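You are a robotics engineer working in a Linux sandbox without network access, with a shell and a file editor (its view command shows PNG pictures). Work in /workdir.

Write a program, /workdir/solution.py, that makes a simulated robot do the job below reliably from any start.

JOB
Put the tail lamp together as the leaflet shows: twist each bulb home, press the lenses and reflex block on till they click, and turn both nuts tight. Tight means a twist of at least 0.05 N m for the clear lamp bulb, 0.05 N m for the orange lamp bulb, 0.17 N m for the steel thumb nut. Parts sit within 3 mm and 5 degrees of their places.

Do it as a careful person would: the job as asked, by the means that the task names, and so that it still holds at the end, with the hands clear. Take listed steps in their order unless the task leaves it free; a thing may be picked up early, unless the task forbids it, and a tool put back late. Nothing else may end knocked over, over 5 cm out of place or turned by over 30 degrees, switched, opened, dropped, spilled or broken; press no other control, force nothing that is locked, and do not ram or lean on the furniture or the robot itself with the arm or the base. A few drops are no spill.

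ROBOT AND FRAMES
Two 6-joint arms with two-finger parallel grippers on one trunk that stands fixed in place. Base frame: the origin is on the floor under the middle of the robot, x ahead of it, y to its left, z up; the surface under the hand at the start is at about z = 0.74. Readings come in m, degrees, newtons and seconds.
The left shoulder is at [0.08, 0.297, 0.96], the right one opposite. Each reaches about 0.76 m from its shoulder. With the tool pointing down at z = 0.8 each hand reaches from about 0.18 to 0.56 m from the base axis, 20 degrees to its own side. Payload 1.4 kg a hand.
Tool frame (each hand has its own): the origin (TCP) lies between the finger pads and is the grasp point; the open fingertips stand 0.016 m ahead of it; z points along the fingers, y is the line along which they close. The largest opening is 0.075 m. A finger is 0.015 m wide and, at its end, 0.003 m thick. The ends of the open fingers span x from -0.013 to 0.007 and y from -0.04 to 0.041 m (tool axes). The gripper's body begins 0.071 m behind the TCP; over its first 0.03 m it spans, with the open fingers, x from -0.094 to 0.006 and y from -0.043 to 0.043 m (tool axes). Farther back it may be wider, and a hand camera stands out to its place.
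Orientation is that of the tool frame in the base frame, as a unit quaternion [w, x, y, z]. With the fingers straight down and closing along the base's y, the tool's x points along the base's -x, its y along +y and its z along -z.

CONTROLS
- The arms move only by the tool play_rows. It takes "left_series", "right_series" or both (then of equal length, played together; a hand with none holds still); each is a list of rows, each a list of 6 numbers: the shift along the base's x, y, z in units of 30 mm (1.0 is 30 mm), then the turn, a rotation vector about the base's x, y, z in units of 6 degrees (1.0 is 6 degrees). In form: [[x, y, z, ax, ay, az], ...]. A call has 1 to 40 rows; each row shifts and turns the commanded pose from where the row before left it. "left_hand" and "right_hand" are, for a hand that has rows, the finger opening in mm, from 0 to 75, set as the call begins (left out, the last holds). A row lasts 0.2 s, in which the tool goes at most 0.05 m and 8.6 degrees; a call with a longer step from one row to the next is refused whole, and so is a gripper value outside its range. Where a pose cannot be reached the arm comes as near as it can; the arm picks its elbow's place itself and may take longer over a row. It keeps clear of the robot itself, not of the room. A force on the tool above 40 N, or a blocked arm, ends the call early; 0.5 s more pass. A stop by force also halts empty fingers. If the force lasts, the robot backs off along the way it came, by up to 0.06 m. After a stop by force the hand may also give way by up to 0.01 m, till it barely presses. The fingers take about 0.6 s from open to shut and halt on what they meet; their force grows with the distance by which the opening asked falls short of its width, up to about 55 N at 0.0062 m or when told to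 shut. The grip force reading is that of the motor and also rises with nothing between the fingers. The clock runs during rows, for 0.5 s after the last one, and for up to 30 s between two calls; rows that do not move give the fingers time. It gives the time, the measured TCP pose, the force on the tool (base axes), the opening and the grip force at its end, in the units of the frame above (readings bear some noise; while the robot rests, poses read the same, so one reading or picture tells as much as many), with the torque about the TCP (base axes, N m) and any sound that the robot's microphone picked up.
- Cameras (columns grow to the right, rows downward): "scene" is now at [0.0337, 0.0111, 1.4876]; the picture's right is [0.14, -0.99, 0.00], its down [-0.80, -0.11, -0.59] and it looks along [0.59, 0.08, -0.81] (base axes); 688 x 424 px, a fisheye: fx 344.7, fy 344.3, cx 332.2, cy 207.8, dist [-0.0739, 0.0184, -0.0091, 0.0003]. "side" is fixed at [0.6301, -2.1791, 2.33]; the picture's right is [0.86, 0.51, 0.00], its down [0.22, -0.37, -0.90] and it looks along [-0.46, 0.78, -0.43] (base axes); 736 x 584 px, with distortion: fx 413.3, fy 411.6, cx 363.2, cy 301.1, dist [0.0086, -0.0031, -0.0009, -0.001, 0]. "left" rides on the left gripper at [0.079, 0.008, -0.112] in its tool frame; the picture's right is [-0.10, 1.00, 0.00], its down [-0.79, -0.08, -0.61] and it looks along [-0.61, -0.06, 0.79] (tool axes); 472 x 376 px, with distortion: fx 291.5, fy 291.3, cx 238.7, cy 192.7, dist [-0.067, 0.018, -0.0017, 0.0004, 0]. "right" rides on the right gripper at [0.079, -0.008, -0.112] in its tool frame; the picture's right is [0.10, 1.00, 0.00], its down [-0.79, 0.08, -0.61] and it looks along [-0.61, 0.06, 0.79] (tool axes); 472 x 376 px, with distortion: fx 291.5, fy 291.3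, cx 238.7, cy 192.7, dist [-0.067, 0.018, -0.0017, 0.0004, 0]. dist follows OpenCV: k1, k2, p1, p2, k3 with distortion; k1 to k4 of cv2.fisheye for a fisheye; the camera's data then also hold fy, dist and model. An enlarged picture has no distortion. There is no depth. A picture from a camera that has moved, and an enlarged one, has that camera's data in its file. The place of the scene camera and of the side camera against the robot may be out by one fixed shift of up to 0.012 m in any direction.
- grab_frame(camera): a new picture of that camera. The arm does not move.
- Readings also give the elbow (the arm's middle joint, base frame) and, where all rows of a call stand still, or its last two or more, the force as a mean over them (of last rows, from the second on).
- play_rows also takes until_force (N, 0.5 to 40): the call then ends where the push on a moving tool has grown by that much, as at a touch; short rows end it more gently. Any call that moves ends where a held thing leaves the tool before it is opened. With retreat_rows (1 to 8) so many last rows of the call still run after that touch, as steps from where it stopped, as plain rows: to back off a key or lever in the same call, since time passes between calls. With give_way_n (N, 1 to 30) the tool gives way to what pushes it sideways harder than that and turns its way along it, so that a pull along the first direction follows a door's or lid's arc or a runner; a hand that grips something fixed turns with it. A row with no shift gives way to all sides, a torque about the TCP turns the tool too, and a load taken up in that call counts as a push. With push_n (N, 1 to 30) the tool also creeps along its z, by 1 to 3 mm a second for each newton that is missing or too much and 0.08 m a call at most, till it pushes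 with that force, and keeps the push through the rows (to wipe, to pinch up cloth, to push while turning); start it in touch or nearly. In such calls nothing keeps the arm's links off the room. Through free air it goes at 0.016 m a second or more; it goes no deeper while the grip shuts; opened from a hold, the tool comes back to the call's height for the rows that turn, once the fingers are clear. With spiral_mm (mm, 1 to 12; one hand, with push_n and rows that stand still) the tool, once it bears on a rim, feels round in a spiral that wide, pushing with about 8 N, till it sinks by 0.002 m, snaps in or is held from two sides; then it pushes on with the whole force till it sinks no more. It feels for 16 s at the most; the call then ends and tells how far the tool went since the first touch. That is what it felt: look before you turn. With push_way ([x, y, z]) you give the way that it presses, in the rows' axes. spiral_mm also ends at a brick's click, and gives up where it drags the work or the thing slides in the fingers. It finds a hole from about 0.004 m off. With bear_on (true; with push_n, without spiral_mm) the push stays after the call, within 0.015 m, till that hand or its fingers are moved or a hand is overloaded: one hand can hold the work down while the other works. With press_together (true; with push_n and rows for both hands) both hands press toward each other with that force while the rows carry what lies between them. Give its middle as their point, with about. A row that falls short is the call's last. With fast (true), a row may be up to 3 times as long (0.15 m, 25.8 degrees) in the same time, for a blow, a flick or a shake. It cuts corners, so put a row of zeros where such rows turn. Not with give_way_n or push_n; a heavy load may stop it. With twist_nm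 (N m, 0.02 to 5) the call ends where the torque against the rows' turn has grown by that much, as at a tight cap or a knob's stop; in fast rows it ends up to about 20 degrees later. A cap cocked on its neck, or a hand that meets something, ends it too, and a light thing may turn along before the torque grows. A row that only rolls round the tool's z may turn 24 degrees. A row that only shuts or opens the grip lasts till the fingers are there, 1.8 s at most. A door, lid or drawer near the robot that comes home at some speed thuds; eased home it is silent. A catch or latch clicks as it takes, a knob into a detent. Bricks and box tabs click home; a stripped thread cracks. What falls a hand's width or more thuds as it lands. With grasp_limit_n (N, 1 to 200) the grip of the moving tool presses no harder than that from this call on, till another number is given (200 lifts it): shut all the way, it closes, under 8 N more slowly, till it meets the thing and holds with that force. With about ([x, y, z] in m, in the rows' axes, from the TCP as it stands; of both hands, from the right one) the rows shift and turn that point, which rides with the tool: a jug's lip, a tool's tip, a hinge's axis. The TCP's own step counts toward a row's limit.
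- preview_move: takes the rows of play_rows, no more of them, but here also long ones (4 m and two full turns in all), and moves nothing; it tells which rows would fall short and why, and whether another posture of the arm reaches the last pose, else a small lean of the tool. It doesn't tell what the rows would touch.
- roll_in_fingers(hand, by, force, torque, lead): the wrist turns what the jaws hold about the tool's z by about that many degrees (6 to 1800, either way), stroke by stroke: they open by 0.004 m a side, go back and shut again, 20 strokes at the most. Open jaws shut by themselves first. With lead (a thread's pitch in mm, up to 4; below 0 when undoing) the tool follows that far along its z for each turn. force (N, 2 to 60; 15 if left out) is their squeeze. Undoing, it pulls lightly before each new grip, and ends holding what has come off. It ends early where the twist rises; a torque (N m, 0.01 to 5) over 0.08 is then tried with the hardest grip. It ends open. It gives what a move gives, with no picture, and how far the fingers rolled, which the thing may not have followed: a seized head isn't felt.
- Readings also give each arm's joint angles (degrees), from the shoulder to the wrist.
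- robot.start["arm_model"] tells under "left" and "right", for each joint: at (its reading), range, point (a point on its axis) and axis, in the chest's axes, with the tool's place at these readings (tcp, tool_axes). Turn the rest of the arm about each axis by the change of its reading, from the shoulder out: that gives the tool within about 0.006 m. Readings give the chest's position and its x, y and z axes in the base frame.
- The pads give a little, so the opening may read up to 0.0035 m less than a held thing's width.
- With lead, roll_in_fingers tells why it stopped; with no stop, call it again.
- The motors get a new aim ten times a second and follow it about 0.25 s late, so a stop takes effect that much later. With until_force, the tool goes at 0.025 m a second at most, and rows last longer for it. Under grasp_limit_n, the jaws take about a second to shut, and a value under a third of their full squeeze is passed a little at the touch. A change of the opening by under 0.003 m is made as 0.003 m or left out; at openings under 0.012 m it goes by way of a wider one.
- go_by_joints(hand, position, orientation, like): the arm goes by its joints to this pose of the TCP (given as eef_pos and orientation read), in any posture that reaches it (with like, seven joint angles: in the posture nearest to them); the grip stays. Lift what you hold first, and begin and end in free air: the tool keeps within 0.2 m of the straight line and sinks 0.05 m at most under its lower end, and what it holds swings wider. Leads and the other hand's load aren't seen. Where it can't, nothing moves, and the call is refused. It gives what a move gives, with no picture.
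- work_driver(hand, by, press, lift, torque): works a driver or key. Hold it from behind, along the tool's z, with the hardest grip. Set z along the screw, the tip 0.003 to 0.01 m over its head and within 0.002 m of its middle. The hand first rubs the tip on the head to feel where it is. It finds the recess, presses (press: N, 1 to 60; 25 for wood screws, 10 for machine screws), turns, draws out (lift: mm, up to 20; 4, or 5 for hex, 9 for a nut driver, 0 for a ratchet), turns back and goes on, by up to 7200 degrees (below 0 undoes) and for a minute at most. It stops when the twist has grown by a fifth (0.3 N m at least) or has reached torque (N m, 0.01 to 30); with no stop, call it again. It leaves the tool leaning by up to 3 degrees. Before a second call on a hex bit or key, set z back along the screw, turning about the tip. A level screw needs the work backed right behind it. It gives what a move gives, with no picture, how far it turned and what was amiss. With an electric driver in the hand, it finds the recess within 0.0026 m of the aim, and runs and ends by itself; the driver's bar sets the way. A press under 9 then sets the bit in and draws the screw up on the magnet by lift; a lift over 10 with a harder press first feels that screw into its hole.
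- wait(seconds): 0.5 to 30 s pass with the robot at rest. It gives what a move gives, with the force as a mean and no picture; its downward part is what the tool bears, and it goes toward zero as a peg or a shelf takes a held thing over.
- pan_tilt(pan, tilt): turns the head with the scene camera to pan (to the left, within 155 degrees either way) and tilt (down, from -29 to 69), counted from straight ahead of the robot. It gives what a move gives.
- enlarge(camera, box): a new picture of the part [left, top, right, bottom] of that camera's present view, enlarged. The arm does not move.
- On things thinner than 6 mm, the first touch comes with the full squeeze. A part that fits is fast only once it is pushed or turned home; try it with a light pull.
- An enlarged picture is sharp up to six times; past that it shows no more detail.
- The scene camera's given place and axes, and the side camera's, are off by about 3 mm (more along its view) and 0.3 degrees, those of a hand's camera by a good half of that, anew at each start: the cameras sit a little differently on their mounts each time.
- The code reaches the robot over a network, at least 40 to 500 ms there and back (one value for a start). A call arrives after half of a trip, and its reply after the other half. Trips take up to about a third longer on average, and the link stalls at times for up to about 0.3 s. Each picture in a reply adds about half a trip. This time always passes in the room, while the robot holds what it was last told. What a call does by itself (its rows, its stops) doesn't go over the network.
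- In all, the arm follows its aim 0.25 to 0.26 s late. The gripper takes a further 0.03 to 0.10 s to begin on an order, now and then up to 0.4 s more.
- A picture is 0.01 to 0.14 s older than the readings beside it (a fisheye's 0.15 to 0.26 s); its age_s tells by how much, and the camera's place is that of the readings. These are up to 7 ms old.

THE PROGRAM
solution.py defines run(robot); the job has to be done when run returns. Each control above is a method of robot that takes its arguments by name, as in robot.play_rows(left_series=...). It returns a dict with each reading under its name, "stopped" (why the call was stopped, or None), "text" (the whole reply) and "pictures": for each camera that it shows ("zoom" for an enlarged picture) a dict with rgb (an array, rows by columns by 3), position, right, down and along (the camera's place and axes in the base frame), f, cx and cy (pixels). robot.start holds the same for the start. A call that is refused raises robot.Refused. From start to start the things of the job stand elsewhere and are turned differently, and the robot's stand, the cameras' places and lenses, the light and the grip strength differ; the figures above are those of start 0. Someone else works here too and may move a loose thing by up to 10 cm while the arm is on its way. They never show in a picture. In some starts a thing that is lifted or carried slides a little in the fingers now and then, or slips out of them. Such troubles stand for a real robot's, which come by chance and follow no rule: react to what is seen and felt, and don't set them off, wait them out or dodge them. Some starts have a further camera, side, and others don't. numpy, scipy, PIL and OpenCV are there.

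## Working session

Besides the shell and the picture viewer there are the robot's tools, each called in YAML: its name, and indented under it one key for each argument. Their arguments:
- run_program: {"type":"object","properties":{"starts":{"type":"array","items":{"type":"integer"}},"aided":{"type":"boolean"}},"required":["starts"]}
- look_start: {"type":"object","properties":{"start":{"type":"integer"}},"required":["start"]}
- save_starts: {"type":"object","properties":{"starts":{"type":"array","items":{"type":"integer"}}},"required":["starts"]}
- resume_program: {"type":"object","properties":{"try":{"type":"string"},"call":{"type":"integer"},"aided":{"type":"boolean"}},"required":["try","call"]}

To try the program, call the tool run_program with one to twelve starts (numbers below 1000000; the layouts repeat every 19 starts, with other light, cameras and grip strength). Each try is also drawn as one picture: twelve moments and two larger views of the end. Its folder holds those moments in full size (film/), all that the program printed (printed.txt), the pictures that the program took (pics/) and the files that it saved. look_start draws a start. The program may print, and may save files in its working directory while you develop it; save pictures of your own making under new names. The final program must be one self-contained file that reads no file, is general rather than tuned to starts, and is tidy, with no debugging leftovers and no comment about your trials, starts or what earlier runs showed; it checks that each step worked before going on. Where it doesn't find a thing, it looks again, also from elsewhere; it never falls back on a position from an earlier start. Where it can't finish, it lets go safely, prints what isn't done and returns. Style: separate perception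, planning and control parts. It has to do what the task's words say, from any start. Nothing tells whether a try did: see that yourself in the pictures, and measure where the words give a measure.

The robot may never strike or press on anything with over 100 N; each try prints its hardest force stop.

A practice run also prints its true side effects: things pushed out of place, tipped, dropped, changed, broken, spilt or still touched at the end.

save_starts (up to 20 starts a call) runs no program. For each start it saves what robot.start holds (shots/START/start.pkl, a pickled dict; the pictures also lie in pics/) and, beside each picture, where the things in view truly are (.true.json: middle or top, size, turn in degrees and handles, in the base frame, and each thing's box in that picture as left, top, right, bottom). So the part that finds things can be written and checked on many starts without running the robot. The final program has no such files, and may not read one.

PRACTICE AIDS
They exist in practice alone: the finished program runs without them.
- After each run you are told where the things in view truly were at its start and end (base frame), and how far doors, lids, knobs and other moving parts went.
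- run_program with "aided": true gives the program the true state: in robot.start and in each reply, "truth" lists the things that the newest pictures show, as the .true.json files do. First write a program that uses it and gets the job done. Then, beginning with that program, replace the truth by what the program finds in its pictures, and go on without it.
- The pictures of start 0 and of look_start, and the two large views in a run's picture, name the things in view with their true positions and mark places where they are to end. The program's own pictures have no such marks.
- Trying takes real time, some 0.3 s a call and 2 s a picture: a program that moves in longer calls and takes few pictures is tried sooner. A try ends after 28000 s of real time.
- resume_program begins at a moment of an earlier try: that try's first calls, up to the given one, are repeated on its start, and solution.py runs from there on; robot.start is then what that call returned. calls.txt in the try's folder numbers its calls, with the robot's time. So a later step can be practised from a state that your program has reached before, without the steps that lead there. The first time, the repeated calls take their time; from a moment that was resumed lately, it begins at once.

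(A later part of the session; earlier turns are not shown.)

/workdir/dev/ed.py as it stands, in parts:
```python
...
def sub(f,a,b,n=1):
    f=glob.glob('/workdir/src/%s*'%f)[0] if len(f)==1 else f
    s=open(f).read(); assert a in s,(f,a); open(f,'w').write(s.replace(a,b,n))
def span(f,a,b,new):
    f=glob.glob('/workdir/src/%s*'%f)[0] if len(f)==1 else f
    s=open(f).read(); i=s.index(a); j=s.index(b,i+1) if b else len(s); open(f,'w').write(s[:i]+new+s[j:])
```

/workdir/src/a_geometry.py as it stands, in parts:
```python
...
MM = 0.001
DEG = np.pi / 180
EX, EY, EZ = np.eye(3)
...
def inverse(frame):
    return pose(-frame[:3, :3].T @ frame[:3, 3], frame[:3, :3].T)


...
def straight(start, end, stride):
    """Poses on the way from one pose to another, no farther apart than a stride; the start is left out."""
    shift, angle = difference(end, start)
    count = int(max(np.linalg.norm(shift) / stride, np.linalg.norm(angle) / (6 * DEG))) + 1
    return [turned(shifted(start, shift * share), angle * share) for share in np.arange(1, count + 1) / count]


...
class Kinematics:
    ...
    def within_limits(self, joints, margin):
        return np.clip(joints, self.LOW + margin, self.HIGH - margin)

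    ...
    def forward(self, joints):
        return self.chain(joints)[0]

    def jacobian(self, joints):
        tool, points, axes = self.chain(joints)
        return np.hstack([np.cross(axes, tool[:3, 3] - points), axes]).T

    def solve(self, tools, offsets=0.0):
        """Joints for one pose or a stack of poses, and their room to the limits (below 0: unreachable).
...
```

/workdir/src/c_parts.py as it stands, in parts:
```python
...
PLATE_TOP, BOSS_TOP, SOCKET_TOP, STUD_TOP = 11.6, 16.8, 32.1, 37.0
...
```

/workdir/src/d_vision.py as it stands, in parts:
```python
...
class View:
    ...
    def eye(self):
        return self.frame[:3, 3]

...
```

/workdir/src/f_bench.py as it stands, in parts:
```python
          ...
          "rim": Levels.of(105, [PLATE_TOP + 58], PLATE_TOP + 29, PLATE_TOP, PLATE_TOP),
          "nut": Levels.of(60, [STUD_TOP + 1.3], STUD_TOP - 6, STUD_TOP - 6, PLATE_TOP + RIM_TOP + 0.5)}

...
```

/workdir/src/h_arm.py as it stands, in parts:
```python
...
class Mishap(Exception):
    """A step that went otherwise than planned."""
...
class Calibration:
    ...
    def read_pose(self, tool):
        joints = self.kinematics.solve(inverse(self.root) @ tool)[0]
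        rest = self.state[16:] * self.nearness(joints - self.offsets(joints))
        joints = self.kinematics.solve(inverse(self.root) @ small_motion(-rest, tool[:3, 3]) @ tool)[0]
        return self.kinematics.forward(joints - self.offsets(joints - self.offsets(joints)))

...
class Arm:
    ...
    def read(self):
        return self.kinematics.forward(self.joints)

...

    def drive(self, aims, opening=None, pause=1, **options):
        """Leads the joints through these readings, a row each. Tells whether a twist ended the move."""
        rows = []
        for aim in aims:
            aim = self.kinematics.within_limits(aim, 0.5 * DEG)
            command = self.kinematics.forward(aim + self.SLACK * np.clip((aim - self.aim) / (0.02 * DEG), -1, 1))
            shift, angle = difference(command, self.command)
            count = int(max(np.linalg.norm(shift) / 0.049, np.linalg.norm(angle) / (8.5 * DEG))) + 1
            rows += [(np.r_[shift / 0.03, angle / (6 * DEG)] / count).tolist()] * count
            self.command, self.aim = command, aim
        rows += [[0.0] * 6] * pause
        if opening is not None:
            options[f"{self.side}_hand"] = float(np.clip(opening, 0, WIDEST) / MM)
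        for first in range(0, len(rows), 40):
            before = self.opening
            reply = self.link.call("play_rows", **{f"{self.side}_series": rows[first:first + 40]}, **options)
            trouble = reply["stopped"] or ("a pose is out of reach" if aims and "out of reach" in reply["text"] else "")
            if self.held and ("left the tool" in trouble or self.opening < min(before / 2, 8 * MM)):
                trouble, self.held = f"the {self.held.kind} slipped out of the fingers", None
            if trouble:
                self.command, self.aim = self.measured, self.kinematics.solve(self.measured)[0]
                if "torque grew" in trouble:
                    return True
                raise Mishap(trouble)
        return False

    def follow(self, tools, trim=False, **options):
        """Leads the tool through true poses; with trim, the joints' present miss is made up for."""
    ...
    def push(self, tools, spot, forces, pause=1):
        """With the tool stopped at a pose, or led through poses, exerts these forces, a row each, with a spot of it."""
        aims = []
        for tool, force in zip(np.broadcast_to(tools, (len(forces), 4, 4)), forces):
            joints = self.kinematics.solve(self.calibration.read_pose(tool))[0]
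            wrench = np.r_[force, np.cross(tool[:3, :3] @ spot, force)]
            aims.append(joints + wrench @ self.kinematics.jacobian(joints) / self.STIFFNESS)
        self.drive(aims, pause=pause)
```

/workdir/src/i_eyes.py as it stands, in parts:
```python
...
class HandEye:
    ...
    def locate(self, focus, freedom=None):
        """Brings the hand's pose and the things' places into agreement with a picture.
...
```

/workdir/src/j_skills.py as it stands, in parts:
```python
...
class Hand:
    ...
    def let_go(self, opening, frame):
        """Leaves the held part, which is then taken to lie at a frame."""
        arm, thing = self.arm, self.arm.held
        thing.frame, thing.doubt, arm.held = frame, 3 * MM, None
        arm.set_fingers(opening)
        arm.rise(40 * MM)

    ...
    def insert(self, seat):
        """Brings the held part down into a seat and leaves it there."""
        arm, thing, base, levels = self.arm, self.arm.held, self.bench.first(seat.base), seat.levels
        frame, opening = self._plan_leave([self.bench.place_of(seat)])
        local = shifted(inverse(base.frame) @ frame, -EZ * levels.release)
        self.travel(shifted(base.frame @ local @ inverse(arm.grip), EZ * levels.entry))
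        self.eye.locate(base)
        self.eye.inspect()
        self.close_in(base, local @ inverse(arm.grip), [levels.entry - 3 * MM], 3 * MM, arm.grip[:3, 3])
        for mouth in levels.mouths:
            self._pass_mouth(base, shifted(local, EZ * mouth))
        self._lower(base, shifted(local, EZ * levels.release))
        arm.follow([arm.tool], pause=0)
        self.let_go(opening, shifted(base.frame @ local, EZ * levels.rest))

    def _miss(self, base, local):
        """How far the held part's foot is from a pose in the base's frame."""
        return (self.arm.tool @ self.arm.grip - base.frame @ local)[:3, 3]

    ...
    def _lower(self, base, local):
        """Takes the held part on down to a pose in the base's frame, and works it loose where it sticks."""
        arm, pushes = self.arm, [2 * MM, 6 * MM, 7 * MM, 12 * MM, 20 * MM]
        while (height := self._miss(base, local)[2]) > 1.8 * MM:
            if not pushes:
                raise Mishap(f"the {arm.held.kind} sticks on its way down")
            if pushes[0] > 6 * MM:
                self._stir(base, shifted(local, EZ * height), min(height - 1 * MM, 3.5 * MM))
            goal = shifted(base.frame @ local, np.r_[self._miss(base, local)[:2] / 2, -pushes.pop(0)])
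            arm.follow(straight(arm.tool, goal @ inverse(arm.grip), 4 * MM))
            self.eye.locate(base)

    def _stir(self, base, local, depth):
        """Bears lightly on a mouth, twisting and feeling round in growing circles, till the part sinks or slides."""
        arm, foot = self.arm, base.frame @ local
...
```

```bash
cd /workdir && cat src/i_eyes.py && cat src/c_parts.py
```

```text
# =============================================================================
# Control: looking
# =============================================================================

FEW_POINTS = 20     # a thing with fewer edge points in sight counts as hidden


def camera_frame(picture):
    left, _, right = np.linalg.svd(np.stack([picture["right"], picture["down"], picture["along"]], axis=1))
    return pose(picture["position"], left @ right)


class Camera:
    """Takes pictures without distortion."""

    def __init__(self, link, name):
        picture = link.readings["pictures"][name]
        self.link, self.name, self.frame = link, name, camera_frame(picture)
        self.size = np.array(picture["rgb"].shape[1::-1])
        self.focal, self.centre = picture["f"], np.array([picture["cx"], picture["cy"]])
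        self.fisheye, self.bulge = picture.get("model") == "fisheye", picture.get("dist", [0.0])[0]

    def view(self, frame, point=None, width=None):
        """The whole picture, or a part of it, so many pixels wide, around a point."""
        corner, size = np.zeros(2), self.size
        if point is not None:
            local = carry(inverse(frame), point)
            slope = np.hypot(*local[:2]) / local[2]
            slope = np.arctan(slope) if self.fisheye else slope
            pixel = self.centre + self.focal * slope * (1 + self.bulge * slope ** 2) * unit(local[:2])
            size = np.minimum(width * (np.ones(2) if self.fisheye else self.size / self.size[0]), self.size)
            corner = np.clip(pixel - size / 2, 0, self.size - size)
        box = np.r_[corner, corner + size].astype(int).tolist()
        return View(self.link.call("enlarge", camera=self.name, box=box)["pictures"]["zoom"], frame)


class Overseer:
    """Keeps track of the things on the table with the scene camera. The arms have to be out of its way."""

    RANGE = np.array([(0.12, -0.85), (1.0, 0.75)])
    COARSE = (300, [(0.52, 0.3), (0.52, -0.3)])
    FINE = (190, [(0.74, 0.54), (0.7, 0.17), (0.7, -0.17), (0.74, -0.54),
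                  (0.38, 0.46), (0.38, 0.14), (0.38, -0.14), (0.38, -0.46)])
    GAZES = ((0, 60), (25, 50), (-25, 50))

    def __init__(self, link, bench):
        self.link, self.bench, self.camera = link, bench, Camera(link, "scene")
        self.gazes = 0

    def view(self, point, width):
        return self.camera.view(self.camera.frame, point, width)

    def _views(self, width, spots):
        return [self.view((x, y, TABLE), width) for x, y in spots]

    def _finder(self, views):
        chart, bench = Chart(views, *self.RANGE), self.bench
        if bench.table is None:
            bench.table = chart.table_outline()
            if bench.table is None:
                raise Mishap("the table is not to be seen")
            bench.leaflet = chart.leaflet_outline(bench.table)
        return Finder(chart, bench.table, bench.leaflet, bench.things)

    def look_anew(self):
        """Turns the head another way, finds out how high the camera truly is, and takes stock."""
        pan, tilt = self.GAZES[self.gazes % len(self.GAZES)]
        self.gazes += 1
        self.link.call("pan_tilt", pan=pan, tilt=tilt)
        self.link.call("wait", seconds=0.5)
        self.camera.frame = camera_frame(self.link.call("grab_frame", camera="scene")["pictures"]["scene"])
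        views = self._views(*self.FINE)
        finder = self._finder(views)
        if not self.bench.things:
            self._search(finder)
        if self.bench.things:
            eye = Leeway(self.bench.things, finder.chart.eye, spread(10 * MM, 0.3 * DEG))
            slides = [sliding(group, 4 * MM, 1 * DEG) for group in self.bench.groups]
            align(finder.chart, self.bench.things, [], [eye, *slides])
            self.camera.frame = inverse(eye.motion) @ self.camera.frame
            for slide in slides:
                slide.apply()
        for view in views:
            view.frame = self.camera.frame
        self._verify(self._finder(views))
        self._search(self._finder(views))

    def take_stock(self):
        """Makes sure of the known things' places, and looks for those that are missing."""
        if self.bench.missing() or self._doubtful(self._finder(self._views(*self.COARSE))):
            finder = self._finder(self._views(*self.FINE))
            self._verify(finder)
            self._search(finder)
        self.bench.hazards.clear()

    def _doubtful(self, finder):
        doubtful = [group[0] for group in self.bench.groups if finder.confirm(group) < SURE]
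        for thing in self.bench.things:
            thing.doubt = thing.doubt if thing in doubtful else 1 * MM
        return doubtful

    def _verify(self, finder):
        for thing in self._doubtful(finder):
            if thing is self.bench.plate:
                self._follow_lamp(finder)
            elif thing in self.bench.parts:
                self.bench.forget(thing)
        finder.known = list(self.bench.things)

    def _follow_lamp(self, finder):
        finder.known = self.bench.loose
        plate = finder.find("plate", "grey", least=0) or self.bench.plate
        moved = [thing.at(plate.frame @ inverse(self.bench.plate.frame) @ thing.frame) for thing in self.bench.lamp]
        if finder.confirm(moved) > SURE:
            for thing, there in zip(self.bench.lamp, moved):
                thing.frame = there.frame

    def _search(self, finder):
        bench = self.bench
        for kind, colour in bench.missing():
            seats = bench.free_holes() if kind == "bulb" else []
            if thing := finder.find(kind, colour, [bench.place_of(seat) for seat in seats]):
                bench.things.append(thing)
                finder.known.append(thing)


class HandEye:
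    """Finds out with a hand's camera where the hand is among the things, and how it holds a part."""

    def __init__(self, link, bench, arm):
        self.bench, self.arm, self.camera = bench, arm, Camera(link, arm.side)
        self.mount = inverse(arm.read) @ self.camera.frame

    def view(self, point=None, width=None):
        return self.camera.view(self.arm.tool @ self.mount, point, width)

    def learn_mount(self):
        """Corrects the camera's place on the hand by the wide open fingers; tells whether they showed well."""
        view, tool = self.view(), self.arm.tool
        fingers = Thing("hand", OPEN_FINGERS, tool)
        leeway = Leeway([fingers], view.eye, spread(2 * MM, 0.2 * DEG))
        support = align(view, [fingers], [], [leeway]).support()
        if support > 0.7:
            self.mount = inverse(tool) @ inverse(leeway.motion) @ view.frame
        return support > 0.85

    def _fit(self, view, focus, freedom, doubt, stray):
        """Fits all that may show, with the hand's pose in some doubt and the focus astray by about so much."""
        arm = self.arm
        groups = sorted((group for group in self.bench.groups
                         if arm.held not in group and (focus in group or any(map(view.may_show, group)))),
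                        key=lambda group: focus not in group)
        things = [thing for group in groups for thing in group]
        doubts = [max(group[0].doubt, stray * (focus in group)) for group in groups]
        leeways = [sliding(group, max(shift, 1 * MM), 1.5 * shift / group[0].shape.radius)
                   for group, shift in zip(groups, doubts)]
        if freedom is not None:
            leeways.insert(0, Leeway([focus], focus.position, freedom))
        leeways.insert(0, Leeway(things, arm.tool[:3, 3], doubt))
        screens = arm.screens() + ([replace(arm.held, frame=arm.tool @ arm.grip, swell=2 * MM)] if arm.held else [])
        return align(view, things, screens, leeways, searches=2), leeways

    def locate(self, focus, freedom=None):
        """Brings the hand's pose and the things' places into agreement with a picture.

        The focus has to show; freedom is a covariance by which it may lie otherwise than its group."""
        arm, view, sought, tries = self.arm, self.view(), self.bench.whole(focus), []
        doubt = arm.calibration.doubt(arm.read)
        for scale, shift, stray in ((2, 1.2, 0), (6, 3, 0), (1, 0.3, 0), (2, 1.2, 5), (16, 7, 7)):
            fit, leeways = self._fit(view, focus, freedom, scale * doubt + spread(shift * MM, 0.1 * shift * DEG),
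                                     stray * MM)
            shown = fit.support(sought if fit.sought(sought) > FEW_POINTS else None)
            merit = fit.support() + 0.3 * shown - 0.004 * (shift + stray)
            tries.append((merit, min(fit.support(), shown), fit, leeways))
            if min(fit.support(), shown + 0.1) > 0.75:
                break
        _, support, fit, (eye, *leeways) = max(tries, key=lambda found: found[0])
        if support < 0.45:
            if focus in self.bench.parts:
                self.bench.forget(focus)
            raise Mishap(f"the {focus.kind} does not show where it should be")
        information = np.linalg.inv(np.linalg.inv(fit.information / 6 + np.eye(6)) + spread(0.3 * MM, 0.2 * DEG))
        arm.calibration.learn(arm.read, inverse(eye.motion) @ arm.tool, information)
        for leeway in reversed(leeways):
            leeway.apply()
        return fit

    def check_surroundings(self, focus=None):
        """Locates the focus, if any, and makes sure that no loose part in view has been moved."""
        fit = self.locate(focus) if focus else self._fit(self.view(), None, None, spread(4 * MM, 0.5 * DEG), 0)[0]
        whole = self.bench.whole(focus)
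        if focus and not focus.questioned and fit.sought(whole) > FEW_POINTS and fit.support(whole) < 0.65:
            focus.questioned = True
            raise Mishap(f"the {focus.kind} may have been moved")
        for part in self.bench.parts:
            if fit.sought([part]) > 1.5 * FEW_POINTS and fit.support([part]) < 0.2:
                self.bench.forget(part)
                raise Mishap(f"a {part.kind} nearby has been moved")

    def check_lie(self, thing):
        """Makes sure from close by that a part on the table lies on the side that it was taken to lie on."""
        view, screens = self.view(thing.middle, 130), self.arm.screens()
        screens += [other for other in self.bench.things if other is not thing]
        scores = {}
        for rotation in [thing.frame[:3, :3]] + [rotation for lie in LIES[thing.kind] for rotation in turns_of(*lie)]:
            other = thing.at(resting(thing.shape, rotation, thing.middle))
            leeway = Leeway([other], other.middle, spread(3 * MM, [0, 0, 6 * DEG]))
            scores[other] = align(view, [other], screens, [leeway]).support() + 0.03 * (not scores)
            leeway.apply()
        best = max(scores, key=scores.get)
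        if scores[best] > 0.6 and angle_between(best.frame[:3, 2], thing.frame[:3, 2]) > 20 * DEG:
            thing.frame, thing.doubt = settled(best), 3 * MM
            raise Mishap(f"the {thing.kind} lies otherwise than it seemed to")

    def inspect(self):
        """Measures how the held part sits in the fingers."""
        arm, tool = self.arm, self.arm.tool
        part = arm.held.at(tool @ arm.grip)
        view, tries = self.view(part.middle, 80 + 5 * part.shape.radius / MM), []
        screens = arm.screens() + [thing for thing in self.bench.fitted if thing.kind in ("lens", "block")]
        play = 2.0 if SYMMETRY[part.kind] > 4 else 0.5
        for scale, slid, distrust in ((0.4, 0, 0.0), (1, 0, 0.05), (3, 0, 0.12), (7, 0, 0.2),
                                      (2, 0.2, 0.16), (2, 0.4, 0.18)):
            guess = part.at(shifted(part.frame, -EZ * slid * np.ptp(part.corners[:, 2])))
            leeway = Leeway([guess], carry(tool, PAD), spread(np.array([2, 0.7, 2]) * scale * MM,
                                                              np.array([play, 4, play]) * scale * DEG, tool[:3, :3]))
            fit = align(view, [guess], screens, [leeway])
            if not tries and fit.sought() < 2 * FEW_POINTS:
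                return
            tries.append((fit.support() - distrust, leeway.motion @ guess.frame))
            if tries[-1][0] > 0.76:
                break
        support, frame = max(tries, key=lambda found: found[0])
        if support < 0.42:
            raise Mishap(f"the {part.kind} does not sit in the fingers as it should")
        arm.grip = inverse(tool) @ frame
# The lamp, in millimetres. The plate's x runs from the STOP bay to the reflex block.
BAYS = (-112.0, -48.0, 16.0, 80.0)      # STOP, TURN, BACK, TAIL
BLOCK_BAY = 127.0
STUDS = (-168.3, 168.3)
PLATE_TOP, BOSS_TOP, SOCKET_TOP, STUD_TOP = 11.6, 16.8, 32.1, 37.0
REFLECTOR_FOOT, BULB_FOOT = 17.6, 20.0
RIM_TOP = 11.5
GLASS_MIDDLE = 34.3
BULB_TILT = 80      # degrees from upright, as a bulb lies on the table
RACK_HOLES, RACK_FLOOR, RACK_TOP = (-66.0, -22.0, 22.0, 66.0), 4.0, 13.3

# Spots of the fingers in tool axes: where they hold a part, and where they press on one.
PAD = np.array([-1.0, 0, 7.0]) * MM
FINGERTIP = np.array([4.0, 0, 16.0]) * MM
FINGER_TAPER = 0.27


def plate_shape():
    shape = Shape()
    shape.block(0, 183.0, 38.75, 4.0, PLATE_TOP, fillet=1.0, foot=0.2)
    shape.rectangle(0, 183.7, 39.5, 0, upward=-1.0, weight=0.4)
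    shape.solids = [Solid(box_corners((-183, 183), (-38.75, 38.75), (0, PLATE_TOP)))]
    for x in BAYS:
        shape.block(x, 26.1, 26.1, PLATE_TOP, BOSS_TOP, fillet=1.0, foot=1.0)
        shape.lathe(x, [(10.1, BOSS_TOP), (10.1, SOCKET_TOP)], weight=0.4)
        shape.ring(x, 10.1, SOCKET_TOP, fillet=0.3, weight=0.6)
        shape.ring(x, 7.7, SOCKET_TOP, outward=-1.0, fillet=0.3, weight=1.5)
    shape.block(BLOCK_BAY, 9.15, 26.1, PLATE_TOP, BOSS_TOP, fillet=1.0, foot=1.0)
    for x in STUDS:
        shape.lathe(x, [(2.4, PLATE_TOP), (2.4, STUD_TOP)], weight=0.5)
    return shape


def rim_shape():
    shape = Shape()
    shape.rectangle(0, 182.8, 38.75, RIM_TOP, fillet=0.7, trim=6)
    shape.rectangle(0, 182.8, 38.75, 0, upward=-1.0, weight=0.4, trim=6)
    windows = [(x, 29.9) for x in BAYS] + [(BLOCK_BAY, 12.9)]
    for x, half in windows:
        shape.rectangle(x, half, 29.9, RIM_TOP, outward=-1.0, fillet=0.7)
        shape.rectangle(x, half, 29.9, 0, outward=-1.0, upward=-1.0, weight=0.4)
    for x in STUDS:
        shape.ring(x, 3.4, RIM_TOP, outward=-1.0)
    ends = [-183] + [x + side * half for x, half in windows for side in (-1, 1)] + [183]
    shape.solids += [Solid(box_corners(x, (-39, 39), (0, RIM_TOP))) for x in zip(ends[::2], ends[1::2])]
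    shape.solids += [Solid(box_corners((-183, 183), (30 * side, 39 * side), (0, RIM_TOP))) for side in (-1, 1)]
    return shape


def reflector_shape():
    shape = Shape()
    shape.ring(0, 24.75, 22.6)
    shape.ring(0, 23.45, 22.6, outward=0, weight=0.5)
    shape.ring(0, 10.7, 6.1, outward=0, weight=1.5)
    shape.ring(0, 24.75, 13.6, upward=-1.0)
    shape.ring(0, 13.85, 4.8, upward=-1.0, weight=0.5)
    shape.ring(0, 13.85, -0.35, upward=-1.0)
    shape.lathe(0, [(13.85, 0), (13.85, 4.8)])
    shape.solids.append(Solid(round_corners([(13.85, 4.8), (24.9, 13.6), (24.9, 22.6)], count=16), open_top=True))
    return shape


def bulb_shape():
    shape = Shape()
    shape.lathe(0, [(7.35, 0), (7.35, 17.8)])
    shape.ring(0, 7.35, 0, upward=-1.0, fillet=0.8)
    shape.ring(0, 7.35, 17.8)
    neck = [(7.35, 17.8), (11.45, 28.8)]
    shape.lathe(0, neck)
    shape.dome(GLASS_MIDDLE, 12.5, 13.6, 28.8)
    dome = [(12.5 * np.cos(a), GLASS_MIDDLE + 13.6 * np.sin(a)) for a in np.linspace(0, 1.5, 5)]
    shape.solids[-1] = Solid(round_corners(neck + dome), glass=True)
    return shape


def nut_shape():
    """A knurled head on a narrower collar."""
    shape = Shape()
    shape.ring(0, 10.28, 16.0)
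    shape.ring(0, 3.95, 16.0, outward=0, weight=2.0)
    shape.ring(0, 10.28, 5.0, upward=-1.0, weight=0.6)
    shape.ring(0, 7.28, 0, upward=-1.0, weight=0.6)
    shape.ring(0, 3.95, 0, outward=0, upward=-1.0, weight=2.0)
    shape.lathe(0, [(7.28, 0), (7.28, 5.0)], weight=0.3)
    shape.lathe(0, [(10.28, 5.0), (10.28, 16.0)], weight=0.3)
    return shape


def box_shape(half_x, half_y, top):
    shape = Shape()
    shape.block(0, half_x, half_y, 0, top, fillet=1.0)
    return shape


def rack_shape():
    shape = Shape()
    shape.block(0, 85.0, 14.7, 0, RACK_TOP)
    for x in RACK_HOLES:
        shape.ring(x, 8.15, RACK_TOP, outward=-1.0, weight=1.5)
    shape.solids += [Solid(box_corners((85 * side, 95 * side), (-15, 15), (0, 4))) for side in (-1, 1)]
    return shape


def bare_shape(*bodies):
    shape = Shape()
    shape.solids += [Solid(corners) for corners in bodies]
    return shape


def finger_shape(side):
    """A finger in tool axes, with its pad at y = 0."""
    cuts = [(16, -4, 3), (6, -14, 5.5), (-9, -30, 9.5), (-37, -60, 18.5), (-57, -96, 25), (-71, -96, 25)]
    return bare_shape(*([corner for z, x, y in pair for corner in box_corners((x, 6.5), (0, side * y), (z,))]
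                        for pair in zip(cuts, cuts[1:])))


def open_fingers_shape():
    """The outline of the wide open fingers, as their own camera sees it."""
    shape = bare_shape(box_corners((-45, -44), (-60, 60), (-37, -36)))
    cuts = [(14, -5.6, 3.1), (8, -11.1, 4.2), (0, -17.7, 5.6), (-10, -23.7, 7.3), (-22, -31.5, 12.1), (-37, -42.1, 18.5)]
    for side, pair in itertools.product((-1, 1), zip(cuts, cuts[1:])):
        shape.line(*[(x, side * 37.5, z) for z, x, _ in pair], -side * EY, EZ, trim=0.5)
        shape.line(*[(6.5, side * (37.5 + y), z) for z, _, y in pair], EX, EZ, trim=0.5)
    return shape


def palm_shape():
    return bare_shape(box_corners((-98, 7), (-46, 46), (-95, -60)), round_corners([(31, -95), (36, -200)], -44))


def boom_shape(mirror):
    """The hand's camera on its boom."""
    camera = carry(pose((87, 8 * mirror, -122), turn(-EY * 37.5 * DEG)), box_corners(*[(-12, 12)] * 3))
    return bare_shape(box_corners((-20, 80), (8 * mirror - 7, 8 * mirror + 7), (-128, -116)), camera)


SHAPES = {"plate": plate_shape(), "rim": rim_shape(), "rack": rack_shape(), "reflector": reflector_shape(),
          "bulb": bulb_shape(), "nut": nut_shape(), "lens": box_shape(28.8, 28.8, 57.7),
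          "block": box_shape(11.8, 28.8, 26.0)}
SYMMETRY = {"plate": 1, "rim": 1, "block": 2, "lens": 4, "reflector": 36, "bulb": 36, "nut": 36}
FINGERS = {side: finger_shape(side) for side in (-1, 1)}
OPEN_FINGERS = open_fingers_shape()
PALM = palm_shape()
CHEST = Thing("chest", bare_shape(box_corners((-200, 170), (-430, 430), (0, 130))), pose(EZ * TABLE))
CHEST_MARGIN = np.array([15, 0, 15]) * MM
HAZARD = Thing("hazard", bare_shape(round_corners([(140, 0), (140, 60)])), np.eye(4))
PLATE_ROOM = Thing("room", bare_shape(box_corners((-198, 198), (-54, 54), (0, 1))), np.eye(4))
BOOMS = {mirror: boom_shape(mirror) for mirror in (-1, 1)}


def resting(shape, rotation, place=(0, 0)):
    """The pose of a shape so turned that lies on the table with its middle over a place."""
    middle, lowest = rotation @ shape.middle, (shape.corners @ rotation[2]).min()
    return pose((place[0] - middle[0], place[1] - middle[1], TABLE - lowest), rotation)


def spins(kind):
    """The turns about its own axis that leave a part as it was."""
    return np.array([pose(rotation=turn(EZ * 2 * np.pi * step / SYMMETRY[kind])) for step in range(SYMMETRY[kind])])
```

```bash
cd /workdir && cat src/a_geometry.py && cat dev/ed.py dev/rp.py dev/lg dev/sum.sh && ls dev
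```

```text
import contextlib
import functools
import itertools
from dataclasses import dataclass, replace

import cv2
import numpy as np
from scipy import ndimage
from scipy.spatial import ConvexHull
from scipy.spatial.transform import Rotation

# =============================================================================
# Geometry: poses are 4 x 4 matrices, lengths are in metres, angles in radians
# =============================================================================

MM = 0.001
DEG = np.pi / 180
EX, EY, EZ = np.eye(3)
SIDES = ("left", "right")
TABLE = 0.74
DOWN = np.diag([-1.0, 1.0, -1.0])       # the tool with its fingers straight down


def unit(vector):
    return np.asarray(vector, float) / max(np.linalg.norm(vector), 1e-12)


def turn(vector):
    """Rotation matrix of a rotation vector."""
    return cv2.Rodrigues(np.asarray(vector, float))[0]


def turn_vector(matrix):
    return Rotation.from_matrix(matrix).as_rotvec()


def pose(position=(0, 0, 0), rotation=None):
    result = np.eye(4)
    result[:3, 3] = position
    if rotation is not None:
        result[:3, :3] = rotation
    return result


def inverse(frame):
    return pose(-frame[:3, :3].T @ frame[:3, 3], frame[:3, :3].T)


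def carry(frame, points):
    """Points of a frame, given in that frame's parent."""
    return np.asarray(points, float) @ frame[:3, :3].T + frame[:3, 3]


def shifted(frame, shift):
    return pose(frame[:3, 3] + shift, frame[:3, :3])


def turned(frame, vector, centre=None):
    """The frame turned by a rotation vector about a point (by default its origin)."""
    centre = frame[:3, 3] if centre is None else centre
    rotation = turn(vector)
    return pose(centre + rotation @ (frame[:3, 3] - centre), rotation @ frame[:3, :3])


def difference(goal, frame):
    """Shift and rotation vector that lead from a frame to a goal."""
    return goal[:3, 3] - frame[:3, 3], turn_vector(goal[:3, :3] @ frame[:3, :3].T)


def straight(start, end, stride):
    """Poses on the way from one pose to another, no farther apart than a stride; the start is left out."""
    shift, angle = difference(end, start)
    count = int(max(np.linalg.norm(shift) / stride, np.linalg.norm(angle) / (6 * DEG))) + 1
    return [turned(shifted(start, shift * share), angle * share) for share in np.arange(1, count + 1) / count]


def heading(frame):
    return np.arctan2(frame[1, 0], frame[0, 0])


def wrap(angle, period=2 * np.pi):
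    return (angle + period / 2) % period - period / 2


def angle_between(first, second):
    return np.arccos(np.clip(unit(first) @ unit(second), -1, 1))


class Kinematics:
    """Closed-form model of an arm. Joints: yaw, shoulder, elbow, pitch, swing, roll."""

    OUTSET, UPPER, FORE, WRIST = 0.02, 0.264, 0.25225, 0.074
    FORE_BEND = -13.76 * DEG
    TOOL = np.array([0.044, 0.0, 0.1663])
    LOW = np.array([-140.0, -86, 12, -87, -86, -116]) * DEG
    HIGH = np.array([140.0, 116, 172, 87, 86, 116]) * DEG

    def __init__(self, side):
        self.mirror = 1.0 if side == "left" else -1.0
        self.root = np.array([0.06, 0.3 * self.mirror, 0.96])

    def within_limits(self, joints, margin):
        return np.clip(joints, self.LOW + margin, self.HIGH - margin)

    def chain(self, joints):
        """Tool pose, and a point and the axis of each joint."""
        yaw, shoulder, elbow, pitch, swing, roll = joints
        out = np.array([np.cos(yaw), np.sin(yaw), 0.0])
        across = np.array([-out[1], out[0], 0.0])

        def ray(angle):
            return np.sin(angle) * out + np.cos(angle) * EZ

        lead = ray(shoulder + elbow + pitch)
        hinge = ray(shoulder + elbow + pitch + np.pi / 2)
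        points = np.cumsum([self.root, self.OUTSET * out, self.UPPER * ray(shoulder),
                            self.FORE * ray(shoulder + elbow + self.FORE_BEND),
                            self.WRIST * lead, np.zeros(3)], axis=0)
        z = np.cos(swing) * lead + np.sin(swing) * across
        level = np.cos(swing) * across - np.sin(swing) * lead
        rotation = np.stack([np.cos(roll) * hinge + np.sin(roll) * level,
                             np.cos(roll) * level - np.sin(roll) * hinge, z], axis=1)
        axes = np.array([EZ, across, across, across, -hinge, z])
        return pose(points[5] + rotation @ self.TOOL, rotation), points, axes

    def forward(self, joints):
        return self.chain(joints)[0]

    def jacobian(self, joints):
        tool, points, axes = self.chain(joints)
        return np.hstack([np.cross(axes, tool[:3, 3] - points), axes]).T

    def solve(self, tools, offsets=0.0):
        """Joints for one pose or a stack of poses, and their room to the limits (below 0: unreachable).

        offsets tells by how much the joints stand beyond their readings."""
        rotation = tools[..., :3, :3]
        x, z = rotation[..., 0], rotation[..., 2]
        wrist = tools[..., :3, 3] - rotation @ self.TOOL - self.root
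        yaw = np.arctan2(wrist[..., 1], wrist[..., 0])
        cos, sin = np.cos(yaw), np.sin(yaw)
        swing = np.arcsin(np.clip(z[..., 1] * cos - z[..., 0] * sin, -1, 1))
        lead = np.arctan2(z[..., 0] * cos + z[..., 1] * sin, z[..., 2]) % (2 * np.pi)
        hinge = np.stack([np.cos(lead) * cos, np.cos(lead) * sin, -np.sin(lead)], axis=-1)
        roll = np.arctan2(-np.sum(rotation[..., 1] * hinge, -1), np.sum(x * hinge, -1))
        out = np.hypot(wrist[..., 0], wrist[..., 1]) - self.OUTSET - self.WRIST * np.sin(lead)
        up = wrist[..., 2] - self.WRIST * np.cos(lead)
        span = np.hypot(out, up)
        bend = np.arccos(np.clip((span ** 2 - self.UPPER ** 2 - self.FORE ** 2)
                                 / (2 * self.UPPER * self.FORE), -1, 1))
        shoulder = np.arctan2(out, up) - np.arctan2(self.FORE * np.sin(bend),
                                                    self.UPPER + self.FORE * np.cos(bend))
        elbow = bend - self.FORE_BEND
        joints = np.stack([yaw, shoulder, elbow, lead - shoulder - elbow, swing, roll], axis=-1)
        room = np.minimum(joints - offsets - self.LOW, self.HIGH - joints + offsets).min(axis=-1)
        stretch = np.minimum(self.UPPER + self.FORE - span, 0) * 10
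        return joints, np.minimum(room, (bend - 20 * DEG) / 2 + stretch)
import glob
def sub(f,a,b,n=1):
    f=glob.glob('/workdir/src/%s*'%f)[0] if len(f)==1 else f
    s=open(f).read(); assert a in s,(f,a); open(f,'w').write(s.replace(a,b,n))
def span(f,a,b,new):
    f=glob.glob('/workdir/src/%s*'%f)[0] if len(f)==1 else f
    s=open(f).read(); i=s.index(a); j=s.index(b,i+1) if b else len(s); open(f,'w').write(s[:i]+new+s[j:])
exec(open('/workdir/dev/lib.py').read())
import types
_shapes={('S',k):v for k,v in SHAPES.items()}; _shapes.update({('F',k):v for k,v in FINGERS.items()}); _shapes.update({('O',0):OPEN_FINGERS,('P',0):PALM})
class _U(pickle.Unpickler):
    def persistent_load(s,k): return None if k[0]=='R' else _shapes[k]
    def find_class(s,m,n): return globals()[n] if m=='sol' else super().find_class(m,n)
def rdir(r): return glob.glob('/workdir/runs/%s'%r.replace(':','_start'))[0]
def state(r,n,tag='eye'): return _U(open('%s/st/%04d_%s.pkl'%(rdir(r),n,tag),'rb')).load()
def picture(r,n):
    f=index(r)[n]; p=json.load(open(f)); p['rgb']=cv2.imread(f[:-4]+'png')[...,::-1]; return p
@functools.cache
def index(r):
    ns=[int(l.split()[0]) for l in open(rdir(r)+'/calls.txt') if l.split()[-1]=='enlarge']; fs=sorted(glob.glob(rdir(r)+'/pics/*_zoom.json'),key=lambda f:int(os.path.basename(f).split('_')[0]))
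    return dict(zip(ns[::-1],fs[::-1]))
def eye_at(r,n):
    """fitter, eye, args of the picture taken in call n"""
    f,e,a,k=state(r,n-1); p=picture(r,n); e.camera.view=lambda frame,*a,**k: View(p,frame); return f,e,a,k
def show(f,e,k=1.5):
    A=e.arm; v=e.view(); held=[A.held.at(A.tool@A.grip)] if A.held else []
    im=overlay(v,[t for t in f.bench.things if t is not A.held],A.screens()+held,k)
    return overlay(v,held,A.screens(),k,(0,0,255),im) if held else im
def kind_of(r,n):
    return next(l.split()[2] for l in open(rdir(r)+'/log.txt') if l[:4].strip()==str(n) and l.split()[2] in('locate','inspect'))
def scene_at(r,n):
    """fitter whose overseer replays the pictures after call n"""
    f=state(r,n,'scene'); ks=iter(sorted(k for k in index(r) if k>n)); f.overseer.camera.view=lambda frame,*a,**k: View(picture(r,next(ks)),frame); return f
#!/bin/bash
# usage: lg run:start from to [grep]
awk -v a=$2 -v b=$3 '$1>=a && $1<=b' /workdir/runs/${1/:/_start}/log.txt | grep -E "${4:-.}" | sed -E 's/^ *([0-9]+) +[0-9]+/\1/; s/ +/ /g; s/\[ /[/g; s/ \]/]/g' | cut -c1-${W:-170}
#!/bin/bash
# usage: sum.sh NNN : short summary of runs
for d in /workdir/runs/$1*; do echo "== $(basename $d)"; python - $d <<'P'
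import sys,re
out=[];cur=None
for l in open(sys.argv[1]+'/log.txt'):
    w=l.split()
    if len(w)<3 or not w[0].isdigit(): out.append('\n'+l.rstrip()); continue
    k=w[2]
    if k=='PICK': m=re.search(r'lean (\S+) > (\S+) (\S+)',l); out.append(' |%s %s%s %s>%s%s'%(w[0],w[3][0].upper(),w[5][:3],m[1],m[2],'t' if m[3][0]=='[' else 'k' if 'rack' in m[3] else ''))
    elif k=='_PASS_MOUTH': out.append(' m')
    elif k=='inspect' and l[11:15]=='    ': out.append('.')
    elif k=='_STIR': out.append('s')
    elif k=='TWIST': out.append(' tw')
    elif k=='DRAG': out.append(' |%s drag'%w[0])
    elif k=='stroke': out.append('T' if 'True' in l else '~')
    elif k=='press' and w[3]!='0': out.append('p')
    elif k=='!!' and 'torque' not in l: out.append('(%s %s)'%(w[0] if 'snap' not in l else '',' '.join(w[3:]).replace('[]','').split(';')[0][:40].strip()))
    elif k=='MISHAP': out.append(' **%s %s**'%(w[0],' '.join(w[3:])[:60]))
    elif k=='FORGET': out.append(' F:%s'%w[4][:3])
    elif k in('take_stock','look_anew') and 'missing []' not in l: out.append(' miss'+','.join(re.findall(r"\('(\w+)'",l)))
    elif k=='END': out.append('\nEND %s t=%s undone %d %s'%(w[0],w[1],l.count("'")//2,l[l.rindex('real'):].strip()))
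    elif k=='Traceback': out.append('\nTraceback')
s=''.join(out); s=re.sub(r'~{4,}',lambda m:'~%d'%len(m[0]),s); print(s.replace('( snap)','!'))
P
done
armfit.py
build.py
bundle.py
dbg.py
draw.py
drift.py
ds.py
ed.py
fingerfit.py
fit0.py
layouts.py
lg
lib.py
mont.py
montage0.py
off.py
plan_test.py
play.py
plot.py
pshapes.py
pt
reach.py
rect.py
replay.py
rp.py
sum.sh
survey_test.py
t.py
z_debug.py
```

```bash
cd /workdir && python - <<'E'
exec(open('dev/ed.py').read())
sub('h','''            aim = self.kinematics.within_limits(aim, 0.5 * DEG)
            command = self.kinematics.forward(aim + self.SLACK * np.clip((aim - self.aim) / (0.02 * DEG), -1, 1))
''','''            aim = self.kinematics.within_limits(aim, 0.5 * DEG)
            slack = self.SLACK * np.clip((aim - self.aim) / (0.02 * DEG), -1, 1)
            command = self.kinematics.forward(self._braced(aim) + slack)
''')
sub('h','''    def drive(self, aims''','''    def _exerting(self, joints, spot, force):
        """What the soft joints have to be told so that, standing thus, a spot of the tool exerts a force."""
        wrench = np.r_[force, np.cross(self.kinematics.forward(joints)[:3, :3] @ spot, force)]
        return joints + wrench @ self.kinematics.jacobian(joints) / self.STIFFNESS

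    def _braced(self, joints):
        """The same for bearing the held thing; only the plate is heavy enough to matter."""
        if self.held and self.held.kind == "plate":
            joints = self._exerting(joints, self.grip[:3, 3], PLATE_WEIGHT * EZ)
        return self.kinematics.within_limits(joints, 0.5 * DEG)

    def drive(self, aims''')
span('h','''        aims = []
        for tool, force in zip(np.broadcast_to''',None,'''        self.drive([self._exerting(self.kinematics.solve(self.calibration.read_pose(tool))[0], spot, force)
                    for tool, force in zip(np.broadcast_to(tools, (len(forces), 4, 4)), forces)], pause=pause)
''')
sub('c','''RIM_TOP = 11.5
''','''RIM_TOP = 11.5
PLATE_WEIGHT = 5.3      # newtons
''')
sub('j','''        arm.follow([arm.tool], pause=0)
        self.let_go(opening, shifted''','''        self.let_go(opening, shifted''')
sub('j','''        thing.frame, thing.doubt, arm.held = frame, 3 * MM, None
''','''        thing.frame, thing.doubt, arm.held = frame, 3 * MM, None
        arm.follow([arm.tool], pause=0)     # takes the strain out of the joints
''')
sub('j','''            arm.follow(straight(arm.tool, goal @ inverse(arm.grip), 4 * MM))
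            self.eye.locate(base)
''','''            arm.follow(straight(arm.tool, goal @ inverse(arm.grip), 4 * MM))
            self.eye.locate(base)
        if np.linalg.norm(self._miss(base, local)[:2]) > 6 * MM:
            raise Mishap(f"the {arm.held.kind} has gone down beside its seat")
''')
sub('f','[STUD_TOP + 1.3]','[STUD_TOP + 0.3]')
E
cat dev/z_debug.py | head -150; ls runs/045_start162 runs/045_start162/film
```

```text
import os, sys, time, pickle, types, traceback, glob, re
np.set_printoptions(precision=1,suppress=True,linewidth=220); cv2.setNumThreads(1)
LOG=open('log.txt','w'); G=types.SimpleNamespace(n=0,clock=0,truth=[],depth=0,t0=time.time(),fitter=None,last=None)
def log(*a): print('%4d %5.0f'%(G.n,G.clock),' '*G.depth,*a,file=LOG,flush=True)
_shapes={('S',k):v for k,v in SHAPES.items()}; _shapes.update({('F',k):v for k,v in FINGERS.items()}); _shapes.update({('O',0):OPEN_FINGERS,('P',0):PALM})
_mod=types.ModuleType('sol'); sys.modules['sol']=_mod
for _k,_v in list(globals().items()):
    if isinstance(_v,type) and _v.__module__==Thing.__module__ and _v is not Thing: _v.__module__='sol'; setattr(_mod,_k,_v)
Thing.__module__='sol'; _mod.Thing=Thing
class _P(pickle.Pickler):
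    def persistent_id(s,o):
        if isinstance(o,Shape): return next(k for k,v in _shapes.items() if v is o)
        if o is G.robot: return ('R',0)
class _U(pickle.Unpickler):
    def persistent_load(s,k): return G.robot if k[0]=='R' else _shapes[k]
def wrapm(cls,name,before=None,after=None):
    f=getattr(cls,name)
    def g(self,*a,**k):
        if before: before(self,*a,**k); G.depth+=1
        try: r=f(self,*a,**k)
        except Mishap as e:
            if after: after(self,e,*a,**k)
            raise
        finally:
            if before: G.depth-=1
        if after: after(self,r,*a,**k)
        return r
    setattr(cls,name,g)
def _called(self,r,name,**k):
    G.n+=1
    if isinstance(r,Exception): log('REFUSED',r); return
    G.clock=r.get('clock',G.clock)
    if r.get('truth') and name in('enlarge','grab_frame'): G.truth=r['truth']['things'] if isinstance(r['truth'],dict) else r['truth']
    if r.get('stopped') or r.get('heard') or 'out of reach' in r['text']: log('!!',(r.get('stopped') or '')[:70],r.get('heard',''),[l for l in r['text'].split('\n') if 'out of reach' in l])
wrapm(Link,'call',None,_called)
def truth(thing,pos=None):
    if not G.truth: return ''
    pos=thing.middle if pos is None else pos; c=[x for x in G.truth if x['name'].endswith(thing.kind)]; pl=[x for x in G.truth if x['name'].endswith('plate')]
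    if not c: return ''
    x=min(c,key=lambda x:np.linalg.norm(np.array(x['centre'])-pos))
    if np.linalg.norm(np.array(x['centre'])-pos)>.05: return 'T far'
    if pl and thing.kind!='plate':
        P=G.fitter.bench.plate.frame; y=pl[0]['yaw']*DEG; y=heading(P)+wrap(y-heading(P),np.pi)
        return 'T%s tilt %s est%s'%(carry(inverse(pose([*pl[0]['centre'][:2],TABLE],turn(EZ*y))),x['centre'])*1e3,x['tilt'],carry(inverse(P),pos)*1e3)
    return 'T%s yaw %s'%(np.array(x['centre'])*1e3,x['yaw'])
_align=align; FITS=[]
def align(view,things,screens,leeways,searches=1):
    f=_align(view,things,screens,leeways,searches); FITS.append((f,leeways)); return f
def _dump(tag,o):
    os.makedirs('st',exist_ok=True); _P(open('st/%04d_%s.pkl'%(G.n,tag),'wb')).dump(o)
def _slim():
    r=G.fitter.link.readings
    for k in('pictures','truth','arm_model'): r.pop(k,None)
    return G.fitter
_view=Camera.view
def _v(self,frame,point=None,width=None):
    v=_view(self,frame,point,width); G.last=v; return v
Camera.view=_v
def _loc0(self,*a,**k): FITS.clear(); G.tool=self.arm.tool; G.grip=self.arm.grip; _dump('eye',(_slim(),self,a,k))
def _loc(self,r,focus,*a,**k):
    fo=self.bench.lamp if focus is self.bench.plate else [focus]; f,L=max(FITS,key=lambda x:x[0].support()+.3*x[0].support(fo)); A=self.arm; d,w=difference(A.tool,G.tool); B=turn(-EZ*A.joints[0])
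    log('locate',A.side[0],focus.kind,'x%d sup %.2f/%.2f n%d'%(len(FITS),f.support(),f.support(fo),f.sought(fo)),B@d*1e3,B@w/DEG,'slide',(L[1].root@L[1].state)[[0,1,2,5]]/[MM,MM,MM,DEG],truth(focus) if a or k else '','FAIL' if isinstance(r,Exception) else '')
    print(G.n,A.side[0],f.support(),f.sought(),*A.aim,*A.joints,*A.tool[:3,3],*turn_vector(A.tool[:3,:3]),A.held is not None,file=CAL,flush=True)
wrapm(HandEye,'locate',_loc0,_loc); CAL=open('cal.txt','w')
def _ins(self,r,*a,**k):
    A=self.arm; d,w=difference(A.grip,G.grip); m=A.held.shape.middle
    log('inspect',A.held.kind,'x%d sup %.2f'%(len(FITS),max(f.support() for f,_ in FITS)),(carry(A.grip,m)-carry(G.grip,m))*1e3,w/DEG,'op %.1f'%(A.opening*1e3),truth(A.held,carry(A.tool@A.grip,m)),'FAIL' if r else '')
wrapm(HandEye,'inspect',_loc0,_ins)
wrapm(HandEye,'learn_mount',None,lambda s,r:log('mount',s.mount[:3,3]*1e3,'%.2f'%FITS[-1][0].support()))
def _lean(T): return round(float(np.arctan2(-T[2,0],-T[2,2])/DEG))
wrapm(Hand,'pick',lambda s,h:log('PICK',s.arm.side,h.thing.colour,h.thing.kind,h.thing.middle*1e3,'lean',_lean(h.thing.frame@h.take),'>',_lean(h.place@h.leave),h.seat.name if h.seat else h.place[:2,3]*1e3,'cost %.1f'%h.cost,'q',s.arm.solve(h.thing.frame@h.take)[0]/DEG))
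for _n in('insert','put_down','press','twist','calibrate','check_seated','seat_rim','drag','_pass_mouth','_stir'):
    if hasattr(Hand,_n): wrapm(Hand,_n,lambda s,*a,_n=_n,**k:log(_n.upper(),s.arm.side,*[x.name for x in a if isinstance(x,Seat)],*['lean %.0f %.0f..%.0f'%(x.lean/DEG,x.start/DEG,x.end/DEG) for x in a if isinstance(x,Stroke)]))
def _ci(s,r,focus,local,heights,tol,spot=PAD,**k):
    A=s.arm; g=focus.frame@local; log('close_in ->',turn(-EZ*A.joints[0])@(carry(A.tool,spot)-carry(g,spot))*1e3,difference(A.tool,g)[1]/DEG)
wrapm(Hand,'close_in',None,_ci)
wrapm(Hand,'_stroke',None,lambda s,r,*a,**k:log('stroke',r if isinstance(r,Exception) else (r[0],round(r[1]/DEG)),'lag %.1f op %.1f'%(s.arm.lag/DEG,s.arm.opening*1e3),s.arm.reading('wrist_torque')))
wrapm(Arm,'push',None,lambda s,r,t,spot,f,**k:log('press' if f[-1][2]<-9 else 'push',np.array(f[-1]),turn(-EZ*s.joints[0])@(carry(s.tool,spot)-carry(np.reshape(t,(-1,4,4))[-1],spot))*1e3,s.reading('ft_force')))
for _n in('take_stock','look_anew'): wrapm(Overseer,_n,lambda s:(setattr(G,'n0',G.n),_dump('scene',_slim())),lambda s,r,_n=_n:log(_n,'calls',G.n-G.n0,'missing',s.bench.missing(),'head',s.camera.frame[:3,3]*1e3,'real %.0f cpu %.0f'%(time.time()-G.t0,time.process_time())))
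wrapm(Bench,'forget',lambda s,t:log('FORGET',t.colour,t.kind,t.middle*1e3))
class _Stop(Exception): pass
def _adv(s):
    _dump('state',_slim())
    if s.bench.plate and not s.uncalibrated:
        for x in s.bench.seats:
            if x.kind in CONFIG.get('skip',()) or x.name in CONFIG.get('skip',()): x.fast=True
    if not s.undone() or s.undone()[0].kind==CONFIG.get('stop') or time.time()-G.t0>CONFIG.get('real',4000) or os.path.exists('/workdir/STOP'): raise _Stop
def _adv1(s,r):
    if isinstance(r,Exception):
        log('MISHAP',r); G.mis=getattr(G,'mis',0)+1
        if G.mis>=CONFIG.get('mishaps',99): raise _Stop
wrapm(Fitter,'advance',_adv,_adv1)
def run(robot):
    G.robot=robot
    if robot.start.get('clock',1)>0:
        d,n=CONFIG['resume']; G.n=n; G.fitter=_U(open('/workdir/runs/%s/st/%04d_state.pkl'%(d,n),'rb')).load()
    else: G.fitter=Fitter(robot)
    try: G.fitter.work(); G.fitter.leave()
    except _Stop: pass
    except Exception: log(traceback.format_exc()); print('CRASH')
    log('END undone',[x.name for x in G.fitter.undone()],'real %.0f cpu %.0f'%(time.time()-G.t0,time.process_time()))
runs/045_start162:
cal.txt
calls.txt
film
film.png
log.txt
pics
printed.txt
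solution.py
st

runs/045_start162/film:
00_0s.png
01_62s.png
02_134s.png
03_217s.png
04_348s.png
05_552s.png
06_767s.png
07_1002s.png
08_1236s.png
09_1521s.png
10_1878s.png
11_2266s.png
```

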